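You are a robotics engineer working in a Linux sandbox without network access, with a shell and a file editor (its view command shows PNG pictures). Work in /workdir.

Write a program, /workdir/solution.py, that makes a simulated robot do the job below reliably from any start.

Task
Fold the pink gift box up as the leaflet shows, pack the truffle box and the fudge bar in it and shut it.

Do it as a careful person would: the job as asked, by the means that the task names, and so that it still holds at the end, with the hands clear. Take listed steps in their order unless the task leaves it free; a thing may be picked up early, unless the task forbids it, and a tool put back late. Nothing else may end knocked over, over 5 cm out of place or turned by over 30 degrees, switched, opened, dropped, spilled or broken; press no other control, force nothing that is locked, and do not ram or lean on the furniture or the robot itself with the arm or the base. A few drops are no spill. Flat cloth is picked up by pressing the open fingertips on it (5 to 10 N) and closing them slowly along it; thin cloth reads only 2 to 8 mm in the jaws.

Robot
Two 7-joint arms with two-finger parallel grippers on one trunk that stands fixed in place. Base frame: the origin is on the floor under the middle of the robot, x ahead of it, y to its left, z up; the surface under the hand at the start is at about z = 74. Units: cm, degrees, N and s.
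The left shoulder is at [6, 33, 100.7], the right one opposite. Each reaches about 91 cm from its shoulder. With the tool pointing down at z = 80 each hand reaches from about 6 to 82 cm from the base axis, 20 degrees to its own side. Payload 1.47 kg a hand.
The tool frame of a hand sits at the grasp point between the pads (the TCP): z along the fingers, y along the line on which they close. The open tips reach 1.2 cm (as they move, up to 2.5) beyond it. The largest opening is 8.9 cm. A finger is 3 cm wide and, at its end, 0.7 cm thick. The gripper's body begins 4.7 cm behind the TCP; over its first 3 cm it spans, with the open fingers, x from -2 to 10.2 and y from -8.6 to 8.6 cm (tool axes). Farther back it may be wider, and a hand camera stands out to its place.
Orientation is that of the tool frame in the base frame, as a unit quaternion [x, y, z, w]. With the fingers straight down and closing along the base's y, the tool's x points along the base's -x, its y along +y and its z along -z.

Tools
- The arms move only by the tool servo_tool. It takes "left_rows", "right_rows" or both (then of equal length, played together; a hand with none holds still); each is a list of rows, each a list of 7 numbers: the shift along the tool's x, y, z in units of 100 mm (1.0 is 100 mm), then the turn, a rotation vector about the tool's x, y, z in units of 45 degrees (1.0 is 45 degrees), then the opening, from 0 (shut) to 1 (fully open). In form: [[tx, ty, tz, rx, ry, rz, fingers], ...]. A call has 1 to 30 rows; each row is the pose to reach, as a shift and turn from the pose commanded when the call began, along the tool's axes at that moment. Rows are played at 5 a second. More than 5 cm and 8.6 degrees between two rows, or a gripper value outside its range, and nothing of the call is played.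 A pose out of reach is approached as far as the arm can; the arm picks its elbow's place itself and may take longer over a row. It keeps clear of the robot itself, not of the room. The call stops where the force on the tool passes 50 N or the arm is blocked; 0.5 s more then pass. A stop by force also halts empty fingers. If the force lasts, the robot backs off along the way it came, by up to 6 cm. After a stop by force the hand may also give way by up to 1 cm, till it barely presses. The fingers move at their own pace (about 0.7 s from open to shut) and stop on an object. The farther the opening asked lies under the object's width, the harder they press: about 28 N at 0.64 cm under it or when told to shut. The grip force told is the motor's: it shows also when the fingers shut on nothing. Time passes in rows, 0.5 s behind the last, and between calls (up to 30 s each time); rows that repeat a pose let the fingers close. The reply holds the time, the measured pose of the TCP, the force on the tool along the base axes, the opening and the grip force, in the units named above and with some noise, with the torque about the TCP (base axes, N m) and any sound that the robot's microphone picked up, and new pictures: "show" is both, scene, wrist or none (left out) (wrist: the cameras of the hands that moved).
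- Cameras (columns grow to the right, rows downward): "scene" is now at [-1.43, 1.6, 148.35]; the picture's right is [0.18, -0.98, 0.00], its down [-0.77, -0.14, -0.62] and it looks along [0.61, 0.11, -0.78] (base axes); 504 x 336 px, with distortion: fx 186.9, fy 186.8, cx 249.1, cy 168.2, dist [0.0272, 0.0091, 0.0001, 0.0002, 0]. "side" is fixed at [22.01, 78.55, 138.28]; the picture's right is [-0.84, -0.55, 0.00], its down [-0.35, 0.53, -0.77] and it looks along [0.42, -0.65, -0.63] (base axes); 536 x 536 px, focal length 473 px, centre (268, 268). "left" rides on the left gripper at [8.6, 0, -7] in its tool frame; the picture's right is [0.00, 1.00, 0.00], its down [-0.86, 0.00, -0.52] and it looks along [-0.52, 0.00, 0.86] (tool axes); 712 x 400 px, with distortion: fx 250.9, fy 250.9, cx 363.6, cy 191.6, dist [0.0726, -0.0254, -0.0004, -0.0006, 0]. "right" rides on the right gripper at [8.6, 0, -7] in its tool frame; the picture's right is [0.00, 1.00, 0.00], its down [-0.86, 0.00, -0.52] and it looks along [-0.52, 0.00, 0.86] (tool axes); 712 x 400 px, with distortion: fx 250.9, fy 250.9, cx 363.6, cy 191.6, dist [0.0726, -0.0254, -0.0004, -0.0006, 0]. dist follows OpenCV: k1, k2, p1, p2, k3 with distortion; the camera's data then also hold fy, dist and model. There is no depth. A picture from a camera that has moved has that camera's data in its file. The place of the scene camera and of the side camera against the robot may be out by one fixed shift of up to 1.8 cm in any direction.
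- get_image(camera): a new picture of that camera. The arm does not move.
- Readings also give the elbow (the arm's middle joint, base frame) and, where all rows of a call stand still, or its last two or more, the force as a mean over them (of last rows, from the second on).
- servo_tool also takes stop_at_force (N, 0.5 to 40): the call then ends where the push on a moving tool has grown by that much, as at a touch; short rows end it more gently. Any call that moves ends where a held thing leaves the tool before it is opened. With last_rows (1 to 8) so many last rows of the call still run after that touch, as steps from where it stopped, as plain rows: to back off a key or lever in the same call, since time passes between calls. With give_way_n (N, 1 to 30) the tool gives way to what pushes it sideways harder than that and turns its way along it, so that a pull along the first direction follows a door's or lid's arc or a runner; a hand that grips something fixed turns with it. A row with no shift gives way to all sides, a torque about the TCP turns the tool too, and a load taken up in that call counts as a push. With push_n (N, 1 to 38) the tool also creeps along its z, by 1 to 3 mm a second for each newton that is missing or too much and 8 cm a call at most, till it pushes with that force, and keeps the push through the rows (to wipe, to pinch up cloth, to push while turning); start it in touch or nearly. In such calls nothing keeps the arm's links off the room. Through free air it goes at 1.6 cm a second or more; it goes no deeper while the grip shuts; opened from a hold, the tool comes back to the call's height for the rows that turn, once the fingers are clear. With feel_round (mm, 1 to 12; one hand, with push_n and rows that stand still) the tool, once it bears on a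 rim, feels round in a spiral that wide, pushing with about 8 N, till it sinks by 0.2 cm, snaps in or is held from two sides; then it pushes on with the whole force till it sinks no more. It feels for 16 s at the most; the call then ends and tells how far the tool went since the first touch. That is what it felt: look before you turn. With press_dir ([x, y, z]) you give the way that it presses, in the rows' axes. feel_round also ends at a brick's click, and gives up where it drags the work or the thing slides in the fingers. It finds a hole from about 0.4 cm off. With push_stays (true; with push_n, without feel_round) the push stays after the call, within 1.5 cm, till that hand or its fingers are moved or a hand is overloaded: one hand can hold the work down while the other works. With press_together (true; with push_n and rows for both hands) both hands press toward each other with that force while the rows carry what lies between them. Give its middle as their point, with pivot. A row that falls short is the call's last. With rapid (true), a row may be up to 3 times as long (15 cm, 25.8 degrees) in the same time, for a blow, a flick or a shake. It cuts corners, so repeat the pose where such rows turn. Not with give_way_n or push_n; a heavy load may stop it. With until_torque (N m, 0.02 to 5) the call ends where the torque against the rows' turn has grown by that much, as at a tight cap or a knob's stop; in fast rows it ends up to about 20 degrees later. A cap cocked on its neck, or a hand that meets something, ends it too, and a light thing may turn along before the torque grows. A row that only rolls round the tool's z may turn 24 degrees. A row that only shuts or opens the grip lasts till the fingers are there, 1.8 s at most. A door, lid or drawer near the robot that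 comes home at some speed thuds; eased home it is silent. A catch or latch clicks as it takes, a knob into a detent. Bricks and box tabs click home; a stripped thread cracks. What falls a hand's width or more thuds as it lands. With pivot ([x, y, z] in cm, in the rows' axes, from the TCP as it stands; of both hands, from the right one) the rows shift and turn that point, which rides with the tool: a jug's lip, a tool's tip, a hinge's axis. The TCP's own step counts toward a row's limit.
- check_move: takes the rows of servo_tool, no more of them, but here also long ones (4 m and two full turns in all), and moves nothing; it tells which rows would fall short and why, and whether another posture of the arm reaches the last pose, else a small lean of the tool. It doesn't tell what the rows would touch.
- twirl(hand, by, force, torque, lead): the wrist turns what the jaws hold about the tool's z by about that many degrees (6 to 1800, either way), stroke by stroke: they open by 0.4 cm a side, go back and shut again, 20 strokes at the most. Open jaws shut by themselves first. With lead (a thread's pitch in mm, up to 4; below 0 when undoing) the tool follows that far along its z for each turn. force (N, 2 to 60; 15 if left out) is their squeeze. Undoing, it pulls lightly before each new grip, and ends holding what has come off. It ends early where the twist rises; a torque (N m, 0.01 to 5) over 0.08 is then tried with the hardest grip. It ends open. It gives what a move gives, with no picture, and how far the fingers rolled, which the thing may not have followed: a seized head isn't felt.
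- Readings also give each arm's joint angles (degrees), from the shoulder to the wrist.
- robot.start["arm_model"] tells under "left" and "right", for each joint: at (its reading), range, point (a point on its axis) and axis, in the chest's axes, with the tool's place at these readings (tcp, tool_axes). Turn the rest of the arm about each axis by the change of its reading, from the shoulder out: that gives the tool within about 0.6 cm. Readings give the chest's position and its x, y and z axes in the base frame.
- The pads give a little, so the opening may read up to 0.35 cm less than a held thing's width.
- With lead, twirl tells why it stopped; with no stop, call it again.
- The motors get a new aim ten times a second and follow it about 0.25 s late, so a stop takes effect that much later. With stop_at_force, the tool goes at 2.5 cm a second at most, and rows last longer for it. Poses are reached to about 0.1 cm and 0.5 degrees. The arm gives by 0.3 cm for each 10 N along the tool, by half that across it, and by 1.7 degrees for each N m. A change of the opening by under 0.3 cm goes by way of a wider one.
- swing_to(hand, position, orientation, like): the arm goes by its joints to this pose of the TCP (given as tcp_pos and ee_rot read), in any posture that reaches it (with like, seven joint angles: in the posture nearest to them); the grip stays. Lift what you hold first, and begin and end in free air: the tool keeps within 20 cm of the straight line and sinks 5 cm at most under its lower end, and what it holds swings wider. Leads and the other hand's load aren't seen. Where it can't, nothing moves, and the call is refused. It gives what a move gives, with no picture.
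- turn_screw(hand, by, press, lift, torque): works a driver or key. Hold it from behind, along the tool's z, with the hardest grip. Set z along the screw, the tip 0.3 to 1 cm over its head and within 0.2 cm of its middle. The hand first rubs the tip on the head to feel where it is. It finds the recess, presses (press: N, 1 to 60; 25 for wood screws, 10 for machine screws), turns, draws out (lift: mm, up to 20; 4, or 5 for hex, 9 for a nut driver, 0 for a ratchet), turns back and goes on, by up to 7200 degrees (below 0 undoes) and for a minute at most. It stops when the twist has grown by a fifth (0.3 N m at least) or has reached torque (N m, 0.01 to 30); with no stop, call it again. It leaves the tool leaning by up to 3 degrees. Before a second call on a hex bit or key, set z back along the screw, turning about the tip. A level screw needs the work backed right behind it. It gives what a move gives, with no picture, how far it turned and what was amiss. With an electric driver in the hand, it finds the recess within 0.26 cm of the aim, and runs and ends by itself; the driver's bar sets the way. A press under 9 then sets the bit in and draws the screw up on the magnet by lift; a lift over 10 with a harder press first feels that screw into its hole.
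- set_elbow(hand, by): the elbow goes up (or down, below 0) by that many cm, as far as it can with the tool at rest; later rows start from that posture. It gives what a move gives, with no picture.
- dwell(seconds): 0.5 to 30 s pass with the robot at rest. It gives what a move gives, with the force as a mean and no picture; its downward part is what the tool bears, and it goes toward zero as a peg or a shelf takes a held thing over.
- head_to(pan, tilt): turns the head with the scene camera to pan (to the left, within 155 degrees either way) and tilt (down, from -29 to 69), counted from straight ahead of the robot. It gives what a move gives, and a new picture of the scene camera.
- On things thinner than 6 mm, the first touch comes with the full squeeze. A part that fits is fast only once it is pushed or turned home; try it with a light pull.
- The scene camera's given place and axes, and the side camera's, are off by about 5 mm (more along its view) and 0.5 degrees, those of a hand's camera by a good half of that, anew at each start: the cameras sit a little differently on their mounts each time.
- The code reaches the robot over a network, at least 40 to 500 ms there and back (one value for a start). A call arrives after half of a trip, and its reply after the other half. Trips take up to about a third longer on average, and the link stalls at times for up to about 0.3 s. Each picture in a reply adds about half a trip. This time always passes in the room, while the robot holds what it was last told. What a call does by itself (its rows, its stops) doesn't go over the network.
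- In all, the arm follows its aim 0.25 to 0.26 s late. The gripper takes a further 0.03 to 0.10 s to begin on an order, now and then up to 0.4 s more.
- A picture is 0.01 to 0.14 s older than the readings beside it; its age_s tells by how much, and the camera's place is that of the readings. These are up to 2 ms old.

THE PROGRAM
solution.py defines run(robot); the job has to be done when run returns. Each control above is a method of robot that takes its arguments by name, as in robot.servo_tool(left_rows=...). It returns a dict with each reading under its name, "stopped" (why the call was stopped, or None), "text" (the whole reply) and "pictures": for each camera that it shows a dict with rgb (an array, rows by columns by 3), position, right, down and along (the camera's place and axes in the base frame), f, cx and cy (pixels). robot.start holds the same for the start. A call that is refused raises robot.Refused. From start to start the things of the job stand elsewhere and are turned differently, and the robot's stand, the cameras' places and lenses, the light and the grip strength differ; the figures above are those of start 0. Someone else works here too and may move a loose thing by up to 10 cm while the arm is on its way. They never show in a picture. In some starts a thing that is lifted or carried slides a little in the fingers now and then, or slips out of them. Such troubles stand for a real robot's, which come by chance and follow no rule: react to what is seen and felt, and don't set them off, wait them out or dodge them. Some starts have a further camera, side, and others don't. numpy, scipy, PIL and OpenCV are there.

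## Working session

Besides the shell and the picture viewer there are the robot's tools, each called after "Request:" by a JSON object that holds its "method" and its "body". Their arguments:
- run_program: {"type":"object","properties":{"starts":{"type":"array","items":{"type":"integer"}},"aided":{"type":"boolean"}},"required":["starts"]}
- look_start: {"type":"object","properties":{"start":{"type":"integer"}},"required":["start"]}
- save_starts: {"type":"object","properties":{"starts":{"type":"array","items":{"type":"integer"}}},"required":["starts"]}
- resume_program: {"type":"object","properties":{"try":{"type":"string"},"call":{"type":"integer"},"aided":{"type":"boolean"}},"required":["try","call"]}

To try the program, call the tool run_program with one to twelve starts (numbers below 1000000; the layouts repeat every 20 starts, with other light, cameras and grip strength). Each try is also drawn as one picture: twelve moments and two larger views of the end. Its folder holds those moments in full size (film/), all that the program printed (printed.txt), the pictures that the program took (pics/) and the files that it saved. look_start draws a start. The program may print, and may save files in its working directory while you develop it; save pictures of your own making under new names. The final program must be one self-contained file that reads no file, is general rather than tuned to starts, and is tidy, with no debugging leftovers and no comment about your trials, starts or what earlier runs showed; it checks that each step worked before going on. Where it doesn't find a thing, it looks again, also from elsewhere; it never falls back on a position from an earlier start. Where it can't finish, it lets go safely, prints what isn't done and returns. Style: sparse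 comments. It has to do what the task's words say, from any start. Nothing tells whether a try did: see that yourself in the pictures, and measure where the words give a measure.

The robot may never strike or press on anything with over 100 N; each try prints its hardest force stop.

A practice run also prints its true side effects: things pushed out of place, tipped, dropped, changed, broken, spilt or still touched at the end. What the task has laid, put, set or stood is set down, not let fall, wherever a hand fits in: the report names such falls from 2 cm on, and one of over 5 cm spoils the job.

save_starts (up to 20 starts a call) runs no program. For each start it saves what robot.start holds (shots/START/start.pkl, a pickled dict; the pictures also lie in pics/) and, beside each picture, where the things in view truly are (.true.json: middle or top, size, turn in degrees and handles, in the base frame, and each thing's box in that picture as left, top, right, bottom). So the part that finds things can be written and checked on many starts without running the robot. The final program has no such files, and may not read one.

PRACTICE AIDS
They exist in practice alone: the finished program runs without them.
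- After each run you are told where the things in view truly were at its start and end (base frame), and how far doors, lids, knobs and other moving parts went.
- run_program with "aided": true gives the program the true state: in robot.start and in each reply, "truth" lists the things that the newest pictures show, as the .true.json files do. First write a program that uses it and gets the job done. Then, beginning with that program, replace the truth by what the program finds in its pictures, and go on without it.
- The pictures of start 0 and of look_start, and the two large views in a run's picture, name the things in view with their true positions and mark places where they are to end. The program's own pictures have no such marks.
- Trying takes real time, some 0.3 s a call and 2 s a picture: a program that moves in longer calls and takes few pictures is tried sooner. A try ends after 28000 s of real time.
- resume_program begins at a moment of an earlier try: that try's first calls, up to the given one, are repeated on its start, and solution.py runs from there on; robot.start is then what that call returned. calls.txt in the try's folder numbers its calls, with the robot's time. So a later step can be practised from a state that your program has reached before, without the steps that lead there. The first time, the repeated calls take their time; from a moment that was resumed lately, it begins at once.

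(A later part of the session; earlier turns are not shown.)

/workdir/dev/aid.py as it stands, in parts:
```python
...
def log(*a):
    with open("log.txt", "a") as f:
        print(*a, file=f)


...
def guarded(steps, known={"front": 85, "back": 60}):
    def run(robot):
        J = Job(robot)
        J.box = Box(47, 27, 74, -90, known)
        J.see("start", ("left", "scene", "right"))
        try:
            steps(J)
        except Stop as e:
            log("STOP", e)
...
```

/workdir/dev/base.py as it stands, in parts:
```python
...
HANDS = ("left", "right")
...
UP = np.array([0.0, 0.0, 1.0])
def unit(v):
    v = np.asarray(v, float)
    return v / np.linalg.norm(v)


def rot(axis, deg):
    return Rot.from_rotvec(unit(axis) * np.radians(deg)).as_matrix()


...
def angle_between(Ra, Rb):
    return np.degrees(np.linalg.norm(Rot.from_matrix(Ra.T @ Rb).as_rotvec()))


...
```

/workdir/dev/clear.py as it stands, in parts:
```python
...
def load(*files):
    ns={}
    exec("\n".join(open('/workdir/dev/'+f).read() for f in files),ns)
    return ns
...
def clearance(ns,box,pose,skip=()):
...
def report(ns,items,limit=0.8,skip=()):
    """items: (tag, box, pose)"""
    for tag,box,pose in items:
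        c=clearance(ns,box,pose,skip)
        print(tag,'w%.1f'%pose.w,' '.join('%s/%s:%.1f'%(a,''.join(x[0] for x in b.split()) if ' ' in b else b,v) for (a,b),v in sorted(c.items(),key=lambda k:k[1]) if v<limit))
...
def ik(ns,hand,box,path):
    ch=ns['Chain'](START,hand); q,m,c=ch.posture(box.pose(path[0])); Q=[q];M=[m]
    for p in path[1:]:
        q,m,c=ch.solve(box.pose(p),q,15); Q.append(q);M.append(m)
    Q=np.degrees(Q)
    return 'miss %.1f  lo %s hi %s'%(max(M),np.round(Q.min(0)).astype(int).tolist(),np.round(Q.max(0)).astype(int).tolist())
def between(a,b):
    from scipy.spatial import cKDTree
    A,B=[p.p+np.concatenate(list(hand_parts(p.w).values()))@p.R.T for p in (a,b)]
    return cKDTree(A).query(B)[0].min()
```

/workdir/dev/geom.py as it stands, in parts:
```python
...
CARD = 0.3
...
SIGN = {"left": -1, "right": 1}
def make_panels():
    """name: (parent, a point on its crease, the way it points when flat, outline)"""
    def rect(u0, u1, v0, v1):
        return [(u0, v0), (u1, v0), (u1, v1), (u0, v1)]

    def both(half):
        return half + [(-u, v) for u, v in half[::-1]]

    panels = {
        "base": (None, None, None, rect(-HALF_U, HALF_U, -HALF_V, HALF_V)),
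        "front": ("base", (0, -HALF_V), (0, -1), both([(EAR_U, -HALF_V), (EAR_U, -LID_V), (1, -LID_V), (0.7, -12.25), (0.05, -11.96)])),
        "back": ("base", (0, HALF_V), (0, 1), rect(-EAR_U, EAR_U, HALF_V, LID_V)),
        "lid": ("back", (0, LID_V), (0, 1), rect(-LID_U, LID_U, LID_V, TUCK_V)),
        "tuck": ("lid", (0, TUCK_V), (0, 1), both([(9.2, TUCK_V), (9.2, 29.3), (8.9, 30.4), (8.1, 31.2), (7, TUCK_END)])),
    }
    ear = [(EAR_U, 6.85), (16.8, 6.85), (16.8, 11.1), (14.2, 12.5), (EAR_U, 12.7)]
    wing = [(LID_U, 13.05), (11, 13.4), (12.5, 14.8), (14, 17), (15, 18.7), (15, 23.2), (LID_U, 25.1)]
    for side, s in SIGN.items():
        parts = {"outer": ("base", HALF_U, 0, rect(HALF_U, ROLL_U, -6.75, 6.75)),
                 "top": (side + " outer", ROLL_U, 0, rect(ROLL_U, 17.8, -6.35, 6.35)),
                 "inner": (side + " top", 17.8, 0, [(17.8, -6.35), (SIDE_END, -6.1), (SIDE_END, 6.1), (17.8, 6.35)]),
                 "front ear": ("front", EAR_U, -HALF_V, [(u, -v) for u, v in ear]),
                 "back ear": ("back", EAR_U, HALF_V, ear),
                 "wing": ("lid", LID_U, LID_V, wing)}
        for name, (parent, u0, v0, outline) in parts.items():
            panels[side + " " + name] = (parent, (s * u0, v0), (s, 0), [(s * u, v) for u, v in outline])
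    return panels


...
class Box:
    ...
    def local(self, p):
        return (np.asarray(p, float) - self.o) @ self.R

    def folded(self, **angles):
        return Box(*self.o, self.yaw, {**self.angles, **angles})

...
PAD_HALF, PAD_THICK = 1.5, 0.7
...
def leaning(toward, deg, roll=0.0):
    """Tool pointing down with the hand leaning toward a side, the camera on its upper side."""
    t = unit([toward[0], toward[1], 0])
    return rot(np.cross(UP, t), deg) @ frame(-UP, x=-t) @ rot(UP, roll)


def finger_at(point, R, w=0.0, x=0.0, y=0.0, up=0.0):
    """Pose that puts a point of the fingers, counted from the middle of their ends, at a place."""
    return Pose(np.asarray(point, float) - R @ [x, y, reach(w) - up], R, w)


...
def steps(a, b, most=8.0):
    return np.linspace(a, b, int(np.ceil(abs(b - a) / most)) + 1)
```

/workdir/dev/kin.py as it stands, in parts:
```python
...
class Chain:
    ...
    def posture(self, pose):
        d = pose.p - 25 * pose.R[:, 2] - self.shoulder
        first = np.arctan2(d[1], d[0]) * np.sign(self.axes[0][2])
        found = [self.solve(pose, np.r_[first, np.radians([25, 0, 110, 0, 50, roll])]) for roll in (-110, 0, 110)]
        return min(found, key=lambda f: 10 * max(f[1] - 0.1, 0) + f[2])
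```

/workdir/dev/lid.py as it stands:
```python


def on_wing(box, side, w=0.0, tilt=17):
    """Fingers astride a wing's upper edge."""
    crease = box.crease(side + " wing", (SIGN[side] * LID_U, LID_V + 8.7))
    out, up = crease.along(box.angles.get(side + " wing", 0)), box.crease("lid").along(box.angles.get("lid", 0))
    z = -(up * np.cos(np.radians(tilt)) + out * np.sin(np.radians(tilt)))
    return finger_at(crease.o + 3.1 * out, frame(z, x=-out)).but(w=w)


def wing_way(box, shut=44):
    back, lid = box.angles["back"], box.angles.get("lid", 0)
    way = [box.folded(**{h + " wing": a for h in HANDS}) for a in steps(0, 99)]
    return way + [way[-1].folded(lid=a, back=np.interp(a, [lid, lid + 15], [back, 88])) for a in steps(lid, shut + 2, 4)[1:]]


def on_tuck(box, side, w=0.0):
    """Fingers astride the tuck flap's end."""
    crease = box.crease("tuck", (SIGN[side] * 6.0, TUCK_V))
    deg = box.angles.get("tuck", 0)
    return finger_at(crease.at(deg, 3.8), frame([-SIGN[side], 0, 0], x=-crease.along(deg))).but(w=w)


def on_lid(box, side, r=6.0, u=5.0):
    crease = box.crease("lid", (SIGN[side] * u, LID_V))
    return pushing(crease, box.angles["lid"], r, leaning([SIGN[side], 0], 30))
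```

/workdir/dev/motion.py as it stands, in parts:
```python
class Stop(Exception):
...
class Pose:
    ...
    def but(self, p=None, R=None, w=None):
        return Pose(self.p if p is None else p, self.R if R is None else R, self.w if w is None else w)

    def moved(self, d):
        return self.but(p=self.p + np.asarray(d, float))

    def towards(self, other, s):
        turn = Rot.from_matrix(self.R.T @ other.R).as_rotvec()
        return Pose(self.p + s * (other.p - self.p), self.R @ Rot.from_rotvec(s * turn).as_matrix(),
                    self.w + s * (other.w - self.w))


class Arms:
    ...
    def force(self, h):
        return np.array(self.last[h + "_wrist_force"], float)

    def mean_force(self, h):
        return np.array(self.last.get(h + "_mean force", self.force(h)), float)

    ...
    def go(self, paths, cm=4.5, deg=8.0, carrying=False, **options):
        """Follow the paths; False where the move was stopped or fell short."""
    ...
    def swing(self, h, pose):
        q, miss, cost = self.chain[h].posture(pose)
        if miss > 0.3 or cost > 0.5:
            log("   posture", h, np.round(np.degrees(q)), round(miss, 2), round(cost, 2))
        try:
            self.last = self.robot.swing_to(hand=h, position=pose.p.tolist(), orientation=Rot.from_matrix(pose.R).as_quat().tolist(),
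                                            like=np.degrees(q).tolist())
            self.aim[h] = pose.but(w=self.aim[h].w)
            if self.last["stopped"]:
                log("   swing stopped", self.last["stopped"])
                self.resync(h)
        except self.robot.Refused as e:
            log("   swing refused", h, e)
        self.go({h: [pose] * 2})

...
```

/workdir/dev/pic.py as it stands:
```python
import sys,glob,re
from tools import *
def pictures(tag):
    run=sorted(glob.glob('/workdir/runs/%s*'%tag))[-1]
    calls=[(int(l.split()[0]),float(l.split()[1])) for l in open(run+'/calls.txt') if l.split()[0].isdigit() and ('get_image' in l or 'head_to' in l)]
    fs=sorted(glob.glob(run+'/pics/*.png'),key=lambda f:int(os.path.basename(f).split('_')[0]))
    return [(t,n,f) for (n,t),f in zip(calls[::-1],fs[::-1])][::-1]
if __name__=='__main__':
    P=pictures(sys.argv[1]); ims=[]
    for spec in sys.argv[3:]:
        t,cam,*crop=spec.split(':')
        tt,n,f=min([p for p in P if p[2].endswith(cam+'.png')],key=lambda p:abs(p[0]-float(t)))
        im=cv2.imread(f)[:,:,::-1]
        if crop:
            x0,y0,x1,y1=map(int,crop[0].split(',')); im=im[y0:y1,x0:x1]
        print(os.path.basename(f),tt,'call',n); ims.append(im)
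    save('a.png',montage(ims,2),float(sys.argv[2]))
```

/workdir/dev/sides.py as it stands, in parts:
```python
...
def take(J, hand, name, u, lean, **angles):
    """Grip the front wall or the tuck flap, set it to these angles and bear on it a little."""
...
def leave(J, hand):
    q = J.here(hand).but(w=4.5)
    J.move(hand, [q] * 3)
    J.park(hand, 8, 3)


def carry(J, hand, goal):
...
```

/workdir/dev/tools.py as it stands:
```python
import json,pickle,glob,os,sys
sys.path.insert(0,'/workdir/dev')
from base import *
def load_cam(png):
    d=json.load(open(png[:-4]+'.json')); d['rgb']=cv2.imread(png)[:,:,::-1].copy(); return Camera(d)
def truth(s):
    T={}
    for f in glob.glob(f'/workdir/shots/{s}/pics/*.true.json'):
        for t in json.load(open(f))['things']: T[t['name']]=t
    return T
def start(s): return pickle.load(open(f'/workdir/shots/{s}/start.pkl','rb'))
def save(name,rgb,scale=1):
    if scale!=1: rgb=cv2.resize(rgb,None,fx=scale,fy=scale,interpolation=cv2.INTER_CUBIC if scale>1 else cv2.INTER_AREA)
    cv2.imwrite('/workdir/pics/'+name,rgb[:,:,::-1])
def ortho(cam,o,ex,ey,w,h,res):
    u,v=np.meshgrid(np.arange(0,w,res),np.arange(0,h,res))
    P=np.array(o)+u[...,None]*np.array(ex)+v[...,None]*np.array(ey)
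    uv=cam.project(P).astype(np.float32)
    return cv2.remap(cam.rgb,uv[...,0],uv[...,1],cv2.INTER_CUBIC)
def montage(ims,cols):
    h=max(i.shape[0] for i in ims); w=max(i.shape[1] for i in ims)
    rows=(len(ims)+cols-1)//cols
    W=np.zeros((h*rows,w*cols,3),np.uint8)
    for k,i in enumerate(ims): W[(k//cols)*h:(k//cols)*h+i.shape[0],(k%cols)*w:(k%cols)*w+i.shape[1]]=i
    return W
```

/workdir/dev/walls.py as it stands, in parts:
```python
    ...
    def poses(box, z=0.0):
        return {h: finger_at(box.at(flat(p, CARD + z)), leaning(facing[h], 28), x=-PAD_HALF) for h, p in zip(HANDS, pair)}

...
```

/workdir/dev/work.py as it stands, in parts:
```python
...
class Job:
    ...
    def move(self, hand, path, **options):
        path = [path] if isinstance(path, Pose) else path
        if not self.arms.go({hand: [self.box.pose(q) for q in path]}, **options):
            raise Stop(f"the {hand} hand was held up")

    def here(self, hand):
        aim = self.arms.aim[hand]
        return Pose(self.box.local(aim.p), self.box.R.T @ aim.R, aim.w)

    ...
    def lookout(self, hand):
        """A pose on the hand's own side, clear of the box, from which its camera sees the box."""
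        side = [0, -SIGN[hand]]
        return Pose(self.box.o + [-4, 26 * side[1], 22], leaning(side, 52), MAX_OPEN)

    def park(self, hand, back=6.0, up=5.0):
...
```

```bash
cd /workdir/dev; cat > pack.py <<'EOF'


SWEET = np.array([10.5, 4.4, 1.8])
SWEET_LEAN = 25


def on_sweet(foot, toward, w=SWEET[1]):
    """Fingers astride a sweet whose underside has its middle at foot, leaning along it."""
    toward = unit([*toward[:2], 0])
    return finger_at(foot + 0.7 * toward + 0.25 * UP, leaning(toward, SWEET_LEAN), SWEET[1], x=-PAD_HALF).but(w=w)


def choose_grip(J, foot, yaw, goal):
    best = (np.inf,)
    for hand, turn in product(HANDS, (0, 180)):
        pose = on_sweet(foot, rot(UP, yaw + turn)[:, 0], 7.0)
        found = [J.arms.chain[hand].posture(q) for q in (pose, pose.moved(10 * UP), goal)]
        cost = sum(10 * miss + cost + max(0, 0.9 - q[3]) for q, miss, cost in found) + (hand == "left")
        best = min(best, (cost, hand, pose), key=lambda c: c[0])
    return best[1:]


def pack(J, foot, yaw, u):
    arms = J.arms
    goal = J.box.pose(on_sweet(np.array([u, 0.3, CARD]), [0, -1], 0))
    hand, pose = choose_grip(J, foot, yaw, goal)
    log("pack", hand, np.round(pose.p, 1))
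    arms.swing(hand, pose.moved(12 * UP))
    empty = arms.mean_force(hand)
    arms.go({hand: [pose.moved(2.5 * UP), pose, pose, pose.but(w=0), pose.but(w=0)]}, cm=3)
    log("width", arms.last[hand + "_gripper_width"], arms.mean_force(hand))
    lifted = pose.but(w=0).moved(8.5 * UP)
    arms.go({hand: [lifted] * 6}, cm=2, carrying=True)
    log("weight", np.round(arms.mean_force(hand) - empty, 2))
    above = goal.moved(9.5 * UP)
    arms.swing(hand, above)
    arms.go({hand: [goal.moved(1.0 * UP)] * 2}, cm=2, carrying=True)
    arms.go({hand: goal.moved(-0.4 * UP)}, cm=0.25, stop_at_force=3, carrying=True)
    log("set", np.round(arms.pose(hand).p - goal.p, 2), arms.force(hand))
    q = arms.aim[hand].but(w=5.4)
    arms.go({hand: [q, q, q.moved(9 * UP)]}, cm=2.5)
    return hand
EOF
cat > t1.py <<'EOF'
from clear import *
ns=load('base.py','kin.py','motion.py','geom.py','work.py','walls.py','sides.py','lid.py','pack.py'); globals().update(ns)
tray={'front':89,'back':84,'lid':0}
for h in HANDS: tray.update({h+' outer':90,h+' top':80,h+' inner':99,h+' front ear':90,h+' back ear':90})
b=Box(52,18,74,-90,tray)
for u in (3.0,3.3,3.6):
  report(ns,[('%.1f/%d'%(u,z),b,on_sweet(np.array([u,.3,.3+z]),[0,-1],5.4)) for z in (0,2,9)],2,('base',))
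s=b.folded(**{'left wing':86,'right wing':86,'lid':45,'back':88})
report(ns,[('T%d'%t,s.folded(tuck=t),on_tuck(s.folded(tuck=t),'right',w)) for t,w in ((0,3),(45,.3),(80,.3),(92,.3),(70,3))],1.2,('tuck',))
for l in (28,45,66,90): report(ns,[('L%d'%l,s.folded(lid=l,tuck=t),on_lid(s.folded(lid=l),'left')) for t in (0,)],2)
print([round(between(on_lid(s,'left'),on_tuck(s.folded(tuck=t),'right')),1) for t in (0,45,90)])
for h in HANDS: print(h,ik(ns,h,b,[on_tuck(s.folded(tuck=t),h) for t in steps(0,92)]), ik(ns,h,b,[on_lid(s.folded(lid=t),h) for t in steps(28,90)]))
EOF
python3 t1.py
```

```text
3.0/0 w5.4 link+/ri:0.6 link+/rt:0.6 pad+/table:0.7 pad-/table:0.7 cam/lid:0.9 link+/ro:1.1 link+/rfe:1.2 body/ri:1.8 body/rt:1.9
3.0/2 w5.4 cam/lid:1.1
3.0/9 w5.4 cam/tuck:1.8
3.3/0 w5.4 link+/rt:0.4 link+/ri:0.4 pad+/table:0.7 pad-/table:0.7 cam/lid:0.9 link+/ro:0.9 link+/rfe:1.0 body/ri:1.5 body/rt:1.6 body/rfe:1.9
3.3/2 w5.4 cam/lid:1.1 link+/rt:2.0 link+/ri:2.0
3.3/9 w5.4 cam/tuck:1.8
3.6/0 w5.4 link+/ri:0.3 link+/rt:0.3 pad+/table:0.7 pad-/table:0.7 link+/ro:0.7 link+/rfe:0.8 cam/lid:0.9 body/ri:1.2 body/rt:1.3 body/rfe:1.6 body/ro:1.9
3.6/2 w5.4 cam/lid:1.1 link+/ri:1.8 link+/rt:1.8
3.6/9 w5.4 cam/tuck:1.8
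T0 w3.0 
T45 w0.3 
T80 w0.3 link+/rw:0.6 pad+/rw:0.8
T92 w0.3 pad+/rw:0.1 link+/rw:0.2
T70 w3.0 link+/rw:0.2 pad+/rw:0.3
L28 w0.0 link+/lid:0.0 link+/tuck:0.0 body/lid:0.0 body/tuck:0.0 body/lw:0.0 pad+/lid:0.0 pad-/lid:0.7 link+/lw:1.3
L45 w0.0 pad+/lid:0.0 link+/lid:0.5 pad-/lid:0.5 link+/tuck:0.5 body/lid:0.6 body/tuck:0.7 body/lw:1.1 link+/lw:1.7
L66 w0.0 pad+/lid:0.0 pad-/lid:0.3
L90 w0.0 pad+/lid:0.0 pad-/lid:0.0
[np.float64(9.9), np.float64(11.5), np.float64(10.6)]
left miss 0.0  lo [-31, 26, 4, 121, 65, 98, -111] hi [-30, 35, 6, 124, 67, 101, -14] miss 0.0  lo [-3, 13, 3, 114, 36, 48, -119] hi [-2, 17, 3, 125, 41, 55, -112]
right miss 0.0  lo [17, 26, 7, 120, 110, 75, -113] hi [19, 35, 9, 124, 111, 76, -15] miss 0.0  lo [31, 34, 7, 87, 30, 33, -79] hi [33, 37, 8, 99, 35, 42, -75]
```

```bash
cd /workdir/dev; python3 - <<'EOF'
import re
s=open('lid.py').read()
s=s.replace("r, leaning([SIGN[side], 0], 30))","r, rot([0, SIGN[side], 0], 15) @ leaning([0, -1], -8))")
open('lid.py','w').write(s)
s=open('pack.py').read()
s=s.replace("SWEET_LEAN = 25","SWEET_LEAN = 28").replace("w=5.4","w=5.2")
open('pack.py','w').write(s)
EOF
cat > t1.py <<'EOF'
from clear import *
ns=load('base.py','kin.py','motion.py','geom.py','work.py','walls.py','sides.py','lid.py','pack.py'); globals().update(ns)
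tray={'front':89,'back':84,'lid':0}
for h in HANDS: tray.update({h+' outer':90,h+' top':80,h+' inner':99,h+' front ear':90,h+' back ear':90})
b=Box(52,18,74,-90,tray)
for u in (3.1,):
  report(ns,[('%.1f/%d'%(u,z),b,on_sweet(np.array([u,.3,.3+z]),[0,-1],5.2)) for z in (0,2,9)],2,('base',))
s=b.folded(**{'left wing':86,'right wing':86,'lid':45,'back':88})
for l in (22,28,45,66,90): report(ns,[('L%d'%l,s.folded(lid=l,tuck=t),on_lid(s.folded(lid=l),'left')) for t in (0,)],2)
print([round(between(on_lid(s,'left'),on_tuck(s.folded(tuck=t),'right')),1) for t in (0,45,90)])
for h in HANDS: print(h, ik(ns,h,b,[on_lid(s.folded(lid=t),h) for t in steps(28,90)]))
EOF
python3 t1.py
cat > e12.py <<'EOF'


def fold_wings(J):
    way = wing_way(J.box)
    first = {h: on_wing(way[0], h, 3.0) for h in HANDS}
    for h, q in first.items():
        J.arms.swing(h, J.box.pose(q.moved(-5 * q.R[:, 2])))
    J.see("over wings", ("scene",))

    def both(boxes, w, **options):
        if not J.arms.go({h: [J.box.pose(on_wing(b, h, w)) for b in boxes] for h in HANDS}, **options):
            raise Stop("held up")

    def state(tag):
        J.see(tag, ("left", "right", "scene"))
        log("     ", [(round(J.arms.last[h + "_gripper_width"], 2), np.round(J.box.R.T @ J.arms.mean_force(h), 1).tolist()) for h in HANDS])

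    both(way[:1] * 2, 3.0, cm=2)
    both(way[:1] * 4, 0)
    box = J.box
    state("gripped")
    for part in (way[:7], way[7:14], way[14:19], way[19:]):
        J.box = box
        both(part + part[-1:] * 2, 0)
        state("wings")
    J.box = box
    both(way[-1:] * 4, 2.2)
    state("opened")
    J.box = box
    J.arms.go({h: J.arms.aim[h].moved(-6 * J.arms.aim[h].R[:, 2]) for h in HANDS}, cm=2)
    state("out")
    for h in HANDS:
        J.arms.swing(h, J.lookout(h))
    state("parked")


@guarded
def run(J):
    take(J, "right", "front", 4, 20, front=89)
    carry(J, "right", Box(52, 18, 74, -90))
    leave(J, "right")
    J.see("carried", ("left", "right", "scene"))
    items = [J.T[n] for n in ("truffle box", "fudge bar")]
    for t, u in zip(items, (-3.1, 3.1)):
        hand = pack(J, np.array([*t["centre"][:2], t["foot_top_z"][0]]), t["yaw"], u)
        J.park(hand, 0, 2)
        J.see("packed")
        log([(np.round(J.box.local(J.T[n]["centre"]), 1), J.T[n]["yaw"], J.T[n]["tilt"]) for n in ("truffle box", "fudge bar") if n in J.T])
    fold_wings(J)
EOF
./build.sh base.py kin.py motion.py geom.py work.py walls.py sides.py table.py pack.py lid.py aid.py e12.py; tail -3 ../runs/027_start7/calls.txt
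```

```text
3.1/0 w5.2 link+/ri:0.4 link+/rt:0.4 pad+/table:0.6 pad-/table:0.6 link+/ro:0.9 link+/rfe:1.0 cam/lid:1.6 body/front:1.6 body/ri:1.7 body/rt:1.9
3.1/2 w5.2 cam/lid:1.8 link+/rt:2.0 link+/ri:2.0
3.1/9 w5.2 
L22 w0.0 pad-/lid:0.0 pad+/lid:0.0 body/tuck:1.1 link-/lid:2.0
L28 w0.0 pad-/lid:0.0 pad+/lid:0.0
L45 w0.0 pad-/lid:0.0 pad+/lid:0.1
L66 w0.0 pad-/lid:0.0 pad+/lid:0.1
L90 w0.0 pad-/lid:0.0 pad+/lid:0.2
[np.float64(9.6), np.float64(10.7), np.float64(11.1)]
left miss 0.0  lo [3, 16, 2, 103, 17, 53, -8] hi [4, 22, 2, 120, 19, 64, -5]
right miss 0.0  lo [34, 41, 3, 60, 15, 55, 29] hi [37, 50, 4, 82, 17, 69, 30]
364 455.1 s servo_tool
365 455.2 s get_image
366 455.4 s get_image
```

Request:
{"method": "resume_program", "body": {"try": "027_start7", "call": 366, "aided": true}}

```text
start 7: the program ran to its end; ended at 525 s after 37 calls; force stops 3, the hardest at 71 N; side effects: none; picture: runs/028_start7/film.png
truly, at the start (base frame, cm): pink gift box middle [48.2, 17.1, 74.1], turned -87.0 degrees; truffle box middle [61.8, -11.3, 76.1], turned 131.0 degrees; pink gift box inside top [48.6, 17.2, 74.3], turned -87.0 degrees; fudge bar middle [54.0, -19.0, 76.1], turned 138.0 degrees; pink gift box left front ear middle [37.7, 30.0, 74.1], turned to -0.0 degrees (shut 90.0, open 0.0); pink gift box left outer wall middle [47.4, 31.1, 74.1], turned to 0.0 degrees (shut 90.0, open 0.0); pink gift box right inner wall middle [49.5, -3.7, 74.1], turned to 0.0 degrees (shut 90.0, open 0.0); pink gift box left wall top middle [47.2, 34.6, 74.1], turned to 0.0 degrees (shut 90.0, open 0.0); marble slab middle [57.9, -15.2, 74.6], turned 135.0 degrees; pink gift box front wall middle [38.4, 16.6, 74.1], turned to 0.0 degrees (shut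 90.0, open 0.0); pink gift box left inner wall middle [47.0, 38.0, 74.1], turned to 0.0 degrees (shut 90.0, open 0.0); pink gift box right wall top middle [49.3, -0.3, 74.1], turned to 0.0 degrees (shut 90.0, open 0.0); pink gift box left back ear middle [57.1, 31.2, 74.1], turned to 0.0 degrees (shut 90.0, open 0.0); pink gift box right front ear middle [39.4, 3.1, 74.1], turned to -0.0 degrees (shut 90.0, open 0.0); pink gift box right outer wall middle [49.0, 3.2, 74.1], turned to 0.0 degrees (shut 90.0, open 0.0); pink gift box back wall middle [58.0, 17.7, 74.1], turned to -0.0 degrees (shut 90.0, open 0.0)
truly, at the end (base frame, cm): pink gift box middle [30.9, 56.0, 80.8], turned -131.0 degrees; truffle box middle [52.3, 20.9, 74.9], turned 180.0 degrees; fudge bar middle [54.0, -19.0, 76.1], turned 138.0 degrees; pink gift box left outer wall middle [40.4, 62.2, 80.9], turned to 89.6 degrees (shut 90.0, open 0.0); pink gift box left inner wall middle [40.0, 61.6, 80.9], turned to 97.8 degrees (shut 90.0, open 0.0); pink gift box front wall middle [33.1, 54.1, 87.5], turned to 91.2 degrees (shut 90.0, open 0.0); pink gift box left wall top middle [42.6, 59.9, 81.0], turned to 81.5 degrees (shut 90.0, open 0.0); marble slab middle [57.9, -15.2, 74.6], turned 135.0 degrees; pink gift box back wall middle [33.5, 53.8, 74.3], turned to 91.1 degrees (shut 90.0, open 0.0); pink gift box left lid wing middle [48.8, 56.6, 74.4], turned to 0.8 degrees (shut 90.0, open 0.0); pink gift box right inner wall middle [26.9, 46.2, 80.9], turned to 98.9 degrees (shut 90.0, open 0.0); pink gift box right outer wall middle [26.3, 45.7, 80.9], turned to 89.6 degrees (shut 90.0, open 0.0); pink gift box right wall top middle [28.9, 43.9, 81.0], turned to 80.3 degrees (shut 90.0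, open 0.0); pink gift box lid middle [40.8, 47.6, 74.3], turned to -4.3 degrees (shut 90.0, open 0.0); pink gift box tuck flap middle [47.9, 41.5, 74.2], turned to 0.5 degrees (shut 90.0, open 0.0); pink gift box right lid wing middle [33.1, 38.3, 74.4], turned to 0.4 degrees (shut 90.0, open 0.0)
truly, parts that move: pink gift box left front ear turns from 90 (shut) to 0 (open) degrees: -0 at the start, -0 to 89.6 on the way, 89.6 at the end; pink gift box left outer wall turns from 90 (shut) to 0 (open) degrees: 0 at the start, 0 to 89.7 on the way, 89.6 at the end; pink gift box right inner wall turns from 90 (shut) to 0 (open) degrees: 0 at the start, 0 to 101.7 on the way, 98.9 at the end; pink gift box left wall top turns from 90 (shut) to 0 (open) degrees: 0 at the start, 0 to 81.5 on the way, 81.5 at the end; pink gift box front wall turns from 90 (shut) to 0 (open) degrees: 0 at the start, 0 to 91.2 on the way, 91.2 at the end; pink gift box left inner wall turns from 90 (shut) to 0 (open) degrees: 0 at the start, 0 to 103.6 on the way, 97.8 at the end; pink gift box right wall top turns from 90 (shut) to 0 (open) degrees: 0 at the start, 0 to 80.3 on the way, 80.3 at the end; pink gift box left back ear turns from 90 (shut) to 0 (open) degrees: 0 at the start, 0 to 89.7 on the way, 89.6 at the end
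```

```bash
cd /workdir/dev; ./lg 1 260
```

```text
== 028_start7/
start [t=455] Lo=90 Lt=82 Li=98 Lfe=90 Lbe=90 Lw=1 Ro=90 Rt=80 Ri=99 Rfe=90 Rbe=90 moved [0.6, -1.1] 1.3
took right 0.3 [-0.  -0.2  2.4]
carried [t=472] back=85 moved [0.0, -0.1] -0.5
pack right [ 61.5 -10.9  78.2]
width 4.4 [ 0.24  0.09 -0.01]
weight [-0.01 -0.05 -0.43]
   ! {'right': 8.9} stopped in row 5 (right hand): the force on the tool passed its limit at 55 N (the readings are from after the stop); the commanded pose is now the measured one
set [ 0.04 -0.19 -0.35] [ 0.4  0.7 -0.3]
   reposture right [ 49.  -9. -14. 136. -33.  34.  60.]
packed [t=507] back=91 lid=-4 moved [-31.8, -13.9] -27.8 tilt 88
[(array([18.8, 26.1,  0.9]), 180.0, 0), (array([53.1, 46.5,  2.1]), 138.0, 0)]
pack left [ 53.6 -18.7  78.2]
   swing refused left it found no way there; nothing moved
   ! {'left': 9.4} left hand out of reach, approached as far as the arm can: row 16 (row 16: the arm would meet the other arm; short by 3.8 cm and 3.0 degrees)
   ! {'left': 16.2} left hand out of reach, approached as far as the arm can: row 1 (row 1: the arm would meet the other arm; short by 2.9 cm and 1.0 degrees)
width 7.08 [-2.2 24.2  7.3]
   ! {'left': 10.5} left hand out of reach, approached as far as the arm can: row 1 (row 1: the arm would meet the other arm; short by 1.8 cm and 1.0 degrees)
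weight [-0.3 -0.8  1. ]
   ! {'left': 5.8} stopped in row 5 (left hand): the force on the tool passed its limit at 71 N (the readings are from after the stop); the commanded pose is now the measured one
set [0.66 0.51 6.8 ] [-1.3 -1.2  3.5]
   ! {'left': 2.7} stopped in row 9 (left hand): the force on the tool passed its limit at 50 N (the readings are from after the stop); the commanded pose is now the measured one
STOP the left hand was held up
```

View /workdir/runs/028_start7/film.png

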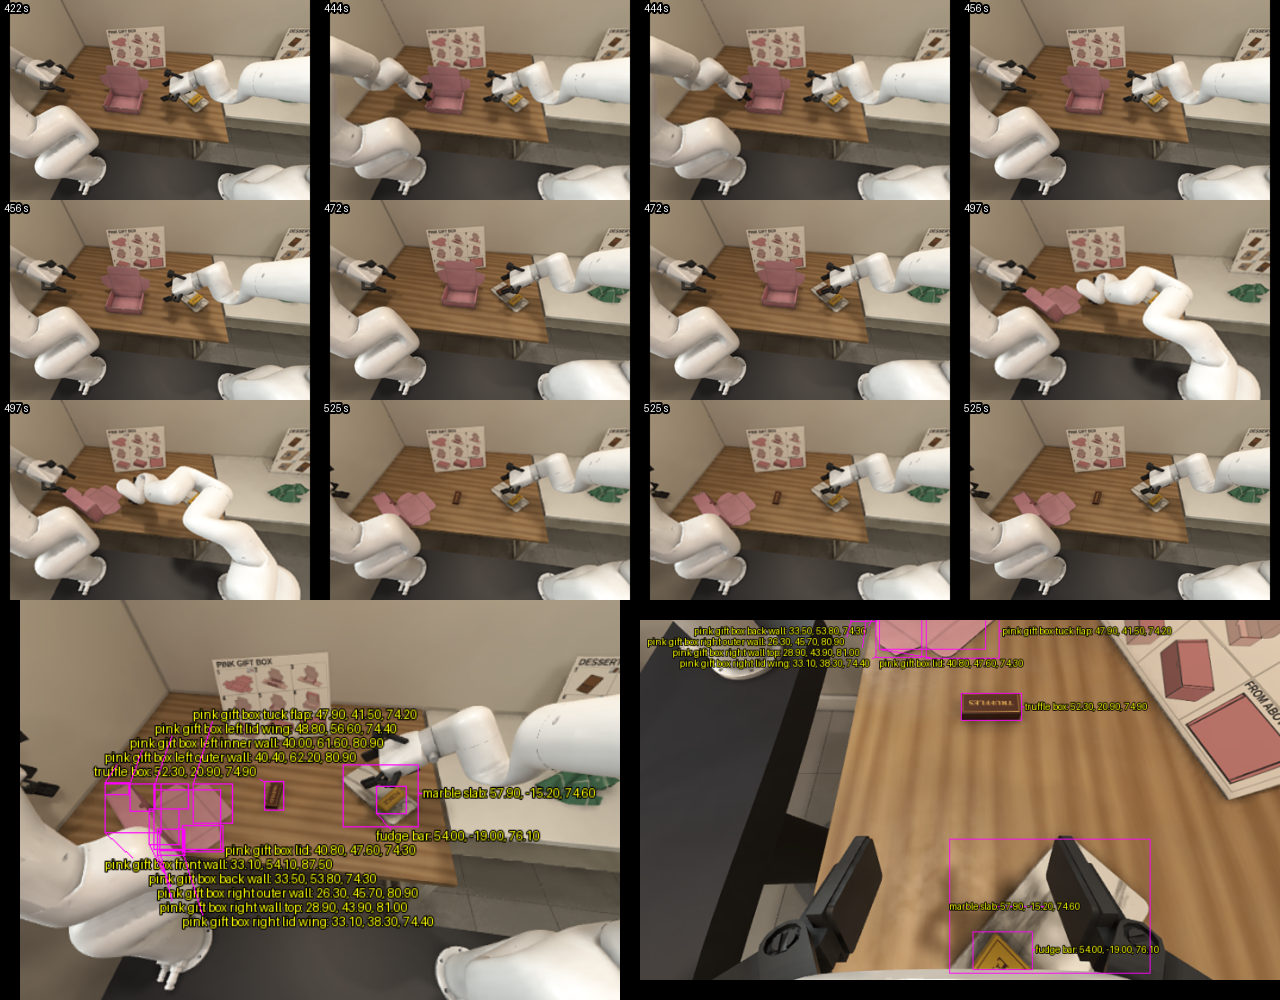

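```bash
cd /workdir/runs/028_start7; tail -38 calls.txt | tr '\n' ';'
```

```text
365 455.2 s get_image;366 455.4 s get_image;367 455.5 s get_image;368 455.7 s get_image;369 455.8 s get_image;370 457.3 s servo_tool;371 460.5 s servo_tool;372 463.1 s servo_tool;373 466.7 s servo_tool;374 469.1 s servo_tool;375 471.5 s servo_tool;376 471.6 s get_image;377 471.8 s get_image;378 471.9 s get_image;379 477.4 s swing_to;380 478.6 s servo_tool;381 481.5 s servo_tool;382 484.1 s servo_tool;383 485.5 s swing_to;384 486.5 s servo_tool;385 488.1 s servo_tool;386 494.7 s servo_tool;387 497.2 s servo_tool;388 499.2 s servo_tool;389 501.9 s servo_tool;390 506.2 s swing_to;391 507.2 s servo_tool;392 507.2 s get_image;393 507.4 s get_image;394 511.8 s servo_tool;395 512.6 s servo_tool;396 514.0 s servo_tool;397 516.7 s swing_to;398 517.7 s servo_tool;399 519.1 s servo_tool;400 520.2 s servo_tool;401 523.0 s servo_tool;402 525.4 s servo_tool;
```

```bash
cd /workdir/dev
python3 - <<'EOF'
s=open('pack.py').read()
a=s.index("def pack(")
s=s[:a]+'''def turn_round(shoulder, a, b):
    """From one pose to another of the same lean, turning the way the wrist allows."""
    def outward(q):
        return np.degrees(np.arctan2(*(q.p - shoulder)[1::-1]))

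    def heading(q):
        return (np.degrees(np.arctan2(q.R[1, 0], q.R[0, 0])) - outward(q) + 180) % 360 - 180

    turn = heading(b) + outward(b) - heading(a) - outward(a)
    return [a.but(p=a.p + s * (b.p - a.p), R=rot(UP, s * turn) @ a.R) for s in np.linspace(0, 1, 7)]


def pack(J, foot, yaw, u):
    arms = J.arms
    goal = J.box.pose(on_sweet(np.array([u, 0.3, CARD]), [0, -1], 0))
    hand, pose = choose_grip(J, foot, yaw, goal)
    log("pack", hand, np.round(pose.p, 1))
    arms.swing(hand, pose.moved(12 * UP))
    empty = arms.mean_force(hand)
    arms.go({hand: [pose.moved(2.5 * UP), pose, pose, pose.but(w=0), pose.but(w=0)]}, cm=3)
    log("width", arms.last[hand + "_gripper_width"], arms.mean_force(hand))
    lifted = pose.but(w=0).moved(7.5 * UP)
    way = [goal.moved(J.box.R @ d) for d in ((24 - u, -5, 8.5), (0, -3, 8.5), (0, 0, 8), (0, 0, 1.0))]
    if not arms.go({hand: turn_round(arms.chain[hand].shoulder, lifted, way[0]) + way + way[-1:]}, cm=3, carrying=True):
        raise Stop("carry")
    arms.go({hand: goal.moved(-0.4 * UP)}, cm=0.25, stop_at_force=3, carrying=True)
    log("set", np.round(arms.pose(hand).p - goal.p, 2), arms.force(hand))
    q = arms.aim[hand].but(w=5.2)
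    arms.go({hand: [q, q, q.moved(7 * UP)]}, cm=2.5)
    return hand
'''
open('pack.py','w').write(s)
s=open('e12.py').read()
s=s.replace('''    take(J, "right", "front", 4, 20, front=89)
    carry(J, "right", Box(52, 18, 74, -90))
    leave(J, "right")
''','').replace("J.park(hand, 0, 2)","J.park(hand, 6, 0)")
s=s.replace('''        J.arms.swing(h, J.box.pose(q.moved(-5 * q.R[:, 2])))
''','''        J.move(h, [q.moved(-8 * q.R[:, 2] + [4 * SIGN[h], 0, 0]), q.moved(-5 * q.R[:, 2])])
''').replace('''    for h in HANDS:
        J.arms.swing(h, J.lookout(h))
''','''    for h in HANDS:
        J.move(h, J.here(h).moved([10 * SIGN[h], 0, 4]))
        J.park(h, 0, 0)
''')
open('e12.py','w').write(s)
s=open('motion.py').read()
s=s.replace('''            log("   swing refused", h, e)
''','''            raise Stop(f"swing refused {h} {e}")
''')
open('motion.py','w').write(s)
EOF
cat > t1.py <<'EOF'
from clear import *
ns=load('base.py','kin.py','motion.py','geom.py','work.py','walls.py','sides.py','lid.py','pack.py'); globals().update(ns)
tray={'front':89,'back':84,'lid':0}
for h in HANDS: tray.update({h+' outer':90,h+' top':80,h+' inner':99,h+' front ear':90,h+' back ear':90})
b=Box(52,18,74,-90,tray)
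def sweep(tag,box,poses):
    m=min((min(clearance(ns,box,a.towards(c,s)).items(),key=lambda k:k[1])[::-1],i,s) for i,(a,c) in enumerate(zip(poses,poses[1:])) for s in np.linspace(0,1,7))
    print(tag,m)
look={h:Pose([26*SIGN[h],-4,22],leaning([SIGN[h],0],52),8.9) for h in HANDS}
for h in HANDS:
    q=on_wing(b,h,3); sweep('to wing',b,[look[h],q.moved(-8*q.R[:,2]+[4*SIGN[h],0,0]),q.moved(-5*q.R[:,2])])
    q=on_wing(wing_way(b)[-1],h,2.2); q=q.moved(-6*q.R[:,2])
    for l in (20,45): sweep('from wing',b.folded(**{'left wing':86,'right wing':86,'lid':l}),[q,q.moved([10*SIGN[h],0,4]),look[h]])
for u in (-3.1,3.1):
    g=on_sweet(np.array([u,.3,.3]),[0,-1],5.2); q=g.moved(7*UP); q2=q.moved(-6*q.R[:,2])
    sweep('in',b,[g.moved(d) for d in ((24 - u, -5, 8.5), (0, -3, 8.5), (0, 0, 8))])
    sweep('out',b,[q,q2,look['right']]); sweep('out',b,[q,q2,look['right'].but(R=q.R)]); print(angle_between(q.R,look['right'].R))
EOF
python3 t1.py
```

```text
to wing ((np.float64(3.109213424689099), ('pad+', 'left wing')), 1, np.float64(1.0))
from wing ((np.float64(5.465972580240649), ('pad+', 'left wing')), 0, np.float64(0.16666666666666666))
from wing ((np.float64(4.205763918535113), ('pad-', 'left wing')), 0, np.float64(0.0))
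to wing ((np.float64(3.109213424689099), ('pad-', 'right wing')), 1, np.float64(1.0))
from wing ((np.float64(5.465972580240649), ('pad-', 'right wing')), 0, np.float64(0.16666666666666666))
from wing ((np.float64(4.205763918535113), ('pad+', 'right wing')), 0, np.float64(0.0))
in ((np.float64(2.6883175736785154), ('pad+', 'right inner')), 0, np.float64(0.6666666666666666))
out ((np.float64(3.738700059748418), ('pad-', 'left top')), 0, np.float64(0.0))
out ((np.float64(3.738700059748418), ('pad-', 'left top')), 0, np.float64(0.0))
92.47751218592992
in ((np.float64(2.5742005959013667), ('pad-', 'right inner')), 0, np.float64(0.5))
out ((np.float64(3.738700059748418), ('pad+', 'right top')), 0, np.float64(0.0))
out ((np.float64(3.738700059748418), ('pad+', 'right top')), 0, np.float64(0.0))
92.47751218592992
```

```bash
cd /workdir/dev; ./build.sh base.py kin.py motion.py geom.py work.py walls.py sides.py table.py pack.py lid.py aid.py e12.py; sed -i 's/J.box = Box(47, 27, 74, -90, known)/J.box = Box(52, 18, 74, -90, known)/' aid.py;  ./build.sh base.py kin.py motion.py geom.py work.py walls.py sides.py table.py pack.py lid.py aid.py e12.py
```

```text
(no output)
```

Request:
{"method": "resume_program", "body": {"try": "028_start7", "call": 378, "aided": true}}

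```text
start 7: the program ran to its end; ended at 556 s after 63 calls; force stops 0; side effects: none; picture: runs/029_start7/film.png
truly, at the start (base frame, cm): pink gift box middle [48.2, 17.1, 74.1], turned -87.0 degrees; truffle box middle [61.8, -11.3, 76.1], turned 131.0 degrees; pink gift box inside top [48.6, 17.2, 74.3], turned -87.0 degrees; fudge bar middle [54.0, -19.0, 76.1], turned 138.0 degrees; pink gift box left front ear middle [37.7, 30.0, 74.1], turned to -0.0 degrees (shut 90.0, open 0.0); pink gift box left outer wall middle [47.4, 31.1, 74.1], turned to 0.0 degrees (shut 90.0, open 0.0); pink gift box right inner wall middle [49.5, -3.7, 74.1], turned to 0.0 degrees (shut 90.0, open 0.0); pink gift box left wall top middle [47.2, 34.6, 74.1], turned to 0.0 degrees (shut 90.0, open 0.0); marble slab middle [57.9, -15.2, 74.6], turned 135.0 degrees; pink gift box front wall middle [38.4, 16.6, 74.1], turned to 0.0 degrees (shut 90.0, open 0.0); pink gift box left inner wall middle [47.0, 38.0, 74.1], turned to 0.0 degrees (shut 90.0, open 0.0); pink gift box right wall top middle [49.3, -0.3, 74.1], turned to 0.0 degrees (shut 90.0, open 0.0); pink gift box left back ear middle [57.1, 31.2, 74.1], turned to 0.0 degrees (shut 90.0, open 0.0); pink gift box right front ear middle [39.4, 3.1, 74.1], turned to -0.0 degrees (shut 90.0, open 0.0); pink gift box right outer wall middle [49.0, 3.2, 74.1], turned to 0.0 degrees (shut 90.0, open 0.0); pink gift box back wall middle [58.0, 17.7, 74.1], turned to -0.0 degrees (shut 90.0, open 0.0)
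truly, at the end (base frame, cm): pink gift box middle [52.0, 18.0, 74.1], turned -90.0 degrees; truffle box middle [52.2, 21.4, 75.2], turned 178.0 degrees; pink gift box inside top [52.4, 18.0, 74.3], turned -90.0 degrees; fudge bar middle [52.0, 15.0, 75.2], turned -1.0 degrees; pink gift box right lid wing middle [54.3, 7.5, 86.1], turned to 70.7 degrees (shut 90.0, open 0.0); pink gift box right wall top middle [51.9, 7.5, 80.5], turned to 80.5 degrees (shut 90.0, open 0.0); pink gift box right front ear middle [48.2, 7.5, 77.3], turned to 89.6 degrees (shut 90.0, open 0.0); pink gift box left lid wing middle [54.5, 28.5, 86.1], turned to 69.8 degrees (shut 90.0, open 0.0); pink gift box right inner wall middle [51.9, 7.9, 77.5], turned to 98.7 degrees (shut 90.0, open 0.0); pink gift box right outer wall middle [51.9, 7.2, 77.3], turned to 89.6 degrees (shut 90.0, open 0.0); pink gift box front wall middle [45.3, 18.1, 77.3], turned to 88.3 degrees (shut 90.0, open 0.0); pink gift box tuck flap middle [53.7, 18.0, 95.5], turned to 0.7 degrees (shut 90.0, open 0.0); pink gift box left wall top middle [52.1, 28.6, 80.5], turned to 81.4 degrees (shut 90.0, open 0.0); pink gift box lid middle [56.5, 18.0, 86.6], turned to 16.5 degrees (shut 90.0, open 0.0); pink gift box left front ear middle [48.3, 28.6, 77.3], turned to 89.6 degrees (shut 90.0, open 0.0); pink gift box left outer wall middle [52.1, 28.9, 77.3], turned to 89.6 degrees (shut 90.0, open 0.0)
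truly, parts that move: pink gift box left front ear turns from 90 (shut) to 0 (open) degrees: -0 at the start, -0 to 89.6 on the way, 89.6 at the end; pink gift box left outer wall turns from 90 (shut) to 0 (open) degrees: 0 at the start, 0 to 89.6 on the way, 89.6 at the end; pink gift box right inner wall turns from 90 (shut) to 0 (open) degrees: 0 at the start, 0 to 99 on the way, 98.7 at the end; pink gift box left wall top turns from 90 (shut) to 0 (open) degrees: 0 at the start, 0 to 81.5 on the way, 81.4 at the end; pink gift box front wall turns from 90 (shut) to 0 (open) degrees: 0 at the start, 0 to 89 on the way, 88.3 at the end; pink gift box left inner wall turns from 90 (shut) to 0 (open) degrees: 0 at the start, 0 to 97.9 on the way, 97.9 at the end; pink gift box right wall top turns from 90 (shut) to 0 (open) degrees: 0 at the start, 0 to 80.5 on the way, 80.5 at the end; pink gift box left back ear turns from 90 (shut) to 0 (open) degrees: 0 at the start, 0 to 89.7 on the way, 89.6 at the end
```

```bash
cd /workdir/dev; ./lg 1 260
```

```text
== 029_start7/
start [t=472] back=85 Lt=82 Lfe=90 Lw=1 Ro=90 Rt=80 Ri=99 Rfe=90 Rbe=90 moved [0.0, -0.1] -0.5
carried [t=472] 
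pack right [ 61.5 -10.9  78.2]
width 4.43 [ 0.04  0.16 -0.12]
set [-0.01 -0.02  0.01] [ 0.2  1.  -0.1]
   reposture right [ 34.  -9.   1. 136. -30.  33.  58.]
packed [t=502] 
[(array([-3. ,  0.3,  1.2]), 179.0, 0), (array([36.9,  2.4,  2.1]), 138.0, 0)]
pack right [ 54.4 -19.3  78.2]
width 4.39 [-0.05  0.03  0.19]
set [0.05 0.04 0.01] [ 0.5  0.8 -0.1]
   reposture right [ 46.  -9. -11. 136. -33.  34.  60.]
packed [t=529]  moved [-0.0, 0.0] 0.5
[(array([-3.3,  0.3,  1.2]), 178.0, 0), (array([3.1, 0.2, 1.2]), -1.0, 0)]
over wings [t=533] Lo=90 Li=98 Lbe=90
gripped [t=536] front=88 Lw=-0
      [(0.25, [-0.1, 0.1, -0.0]), (0.25, [0.1, -0.1, 0.3])]
wings [t=539] Lw=46 Rw=46 moved [0.2, 0.0] -0.0
      [(0.25, [-1.8, -0.0, -0.3]), (0.25, [2.1, -0.4, 0.2])]
wings [t=542] Lw=100 Rw=98 moved [-0.1, 0.0] -0.8
      [(0.25, [-0.6, 0.0, -0.0]), (0.25, [1.0, -0.1, -0.8])]
wings [t=545] front=88 back=89 lid=18 Lw=99 Rw=98 moved [-0.1, 0.1] -0.5
      [(0.25, [-1.5, 0.5, -1.1]), (0.25, [0.7, 0.1, 1.6])]
wings [t=549] front=88 back=91 lid=42 Lw=100 Rw=98 moved [-0.0, 0.4] -0.5
      [(0.25, [-0.5, -0.3, -0.1]), (0.33, [-0.5, 0.1, 3.6])]
opened [t=551] front=88 back=91 lid=24 Lw=85 Rw=83 moved [-0.1, 0.4] -0.5
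      [(2.19, [-0.7, 0.3, 0.3]), (2.21, [0.4, 0.2, 0.6])]
out [t=554] front=88 Lw=70 Rw=71 moved [-0.1, 0.1] -0.5
      [(2.19, [-0.4, 0.1, 0.6]), (2.21, [0.0, -0.2, 0.2])]
   ! {'left': 2.0} left hand out of reach, approached as far as the arm can: row 3 (row 3: the arm would meet the robot's body; short by 2.0 cm and 0.0 degrees)
STOP the left hand was held up
```

```bash
cd /workdir/dev; python3 pic.py 029 1.4 548.6:left 548.6:right 554:left 554:right 548.8:scene 554.2:scene
```

```text
481_left.png 549.1 call 430
482_right.png 549.2 call 431
489_left.png 553.6 call 438
490_right.png 553.7 call 439
483_scene.png 549.4 call 432
491_scene.png 553.9 call 440
```

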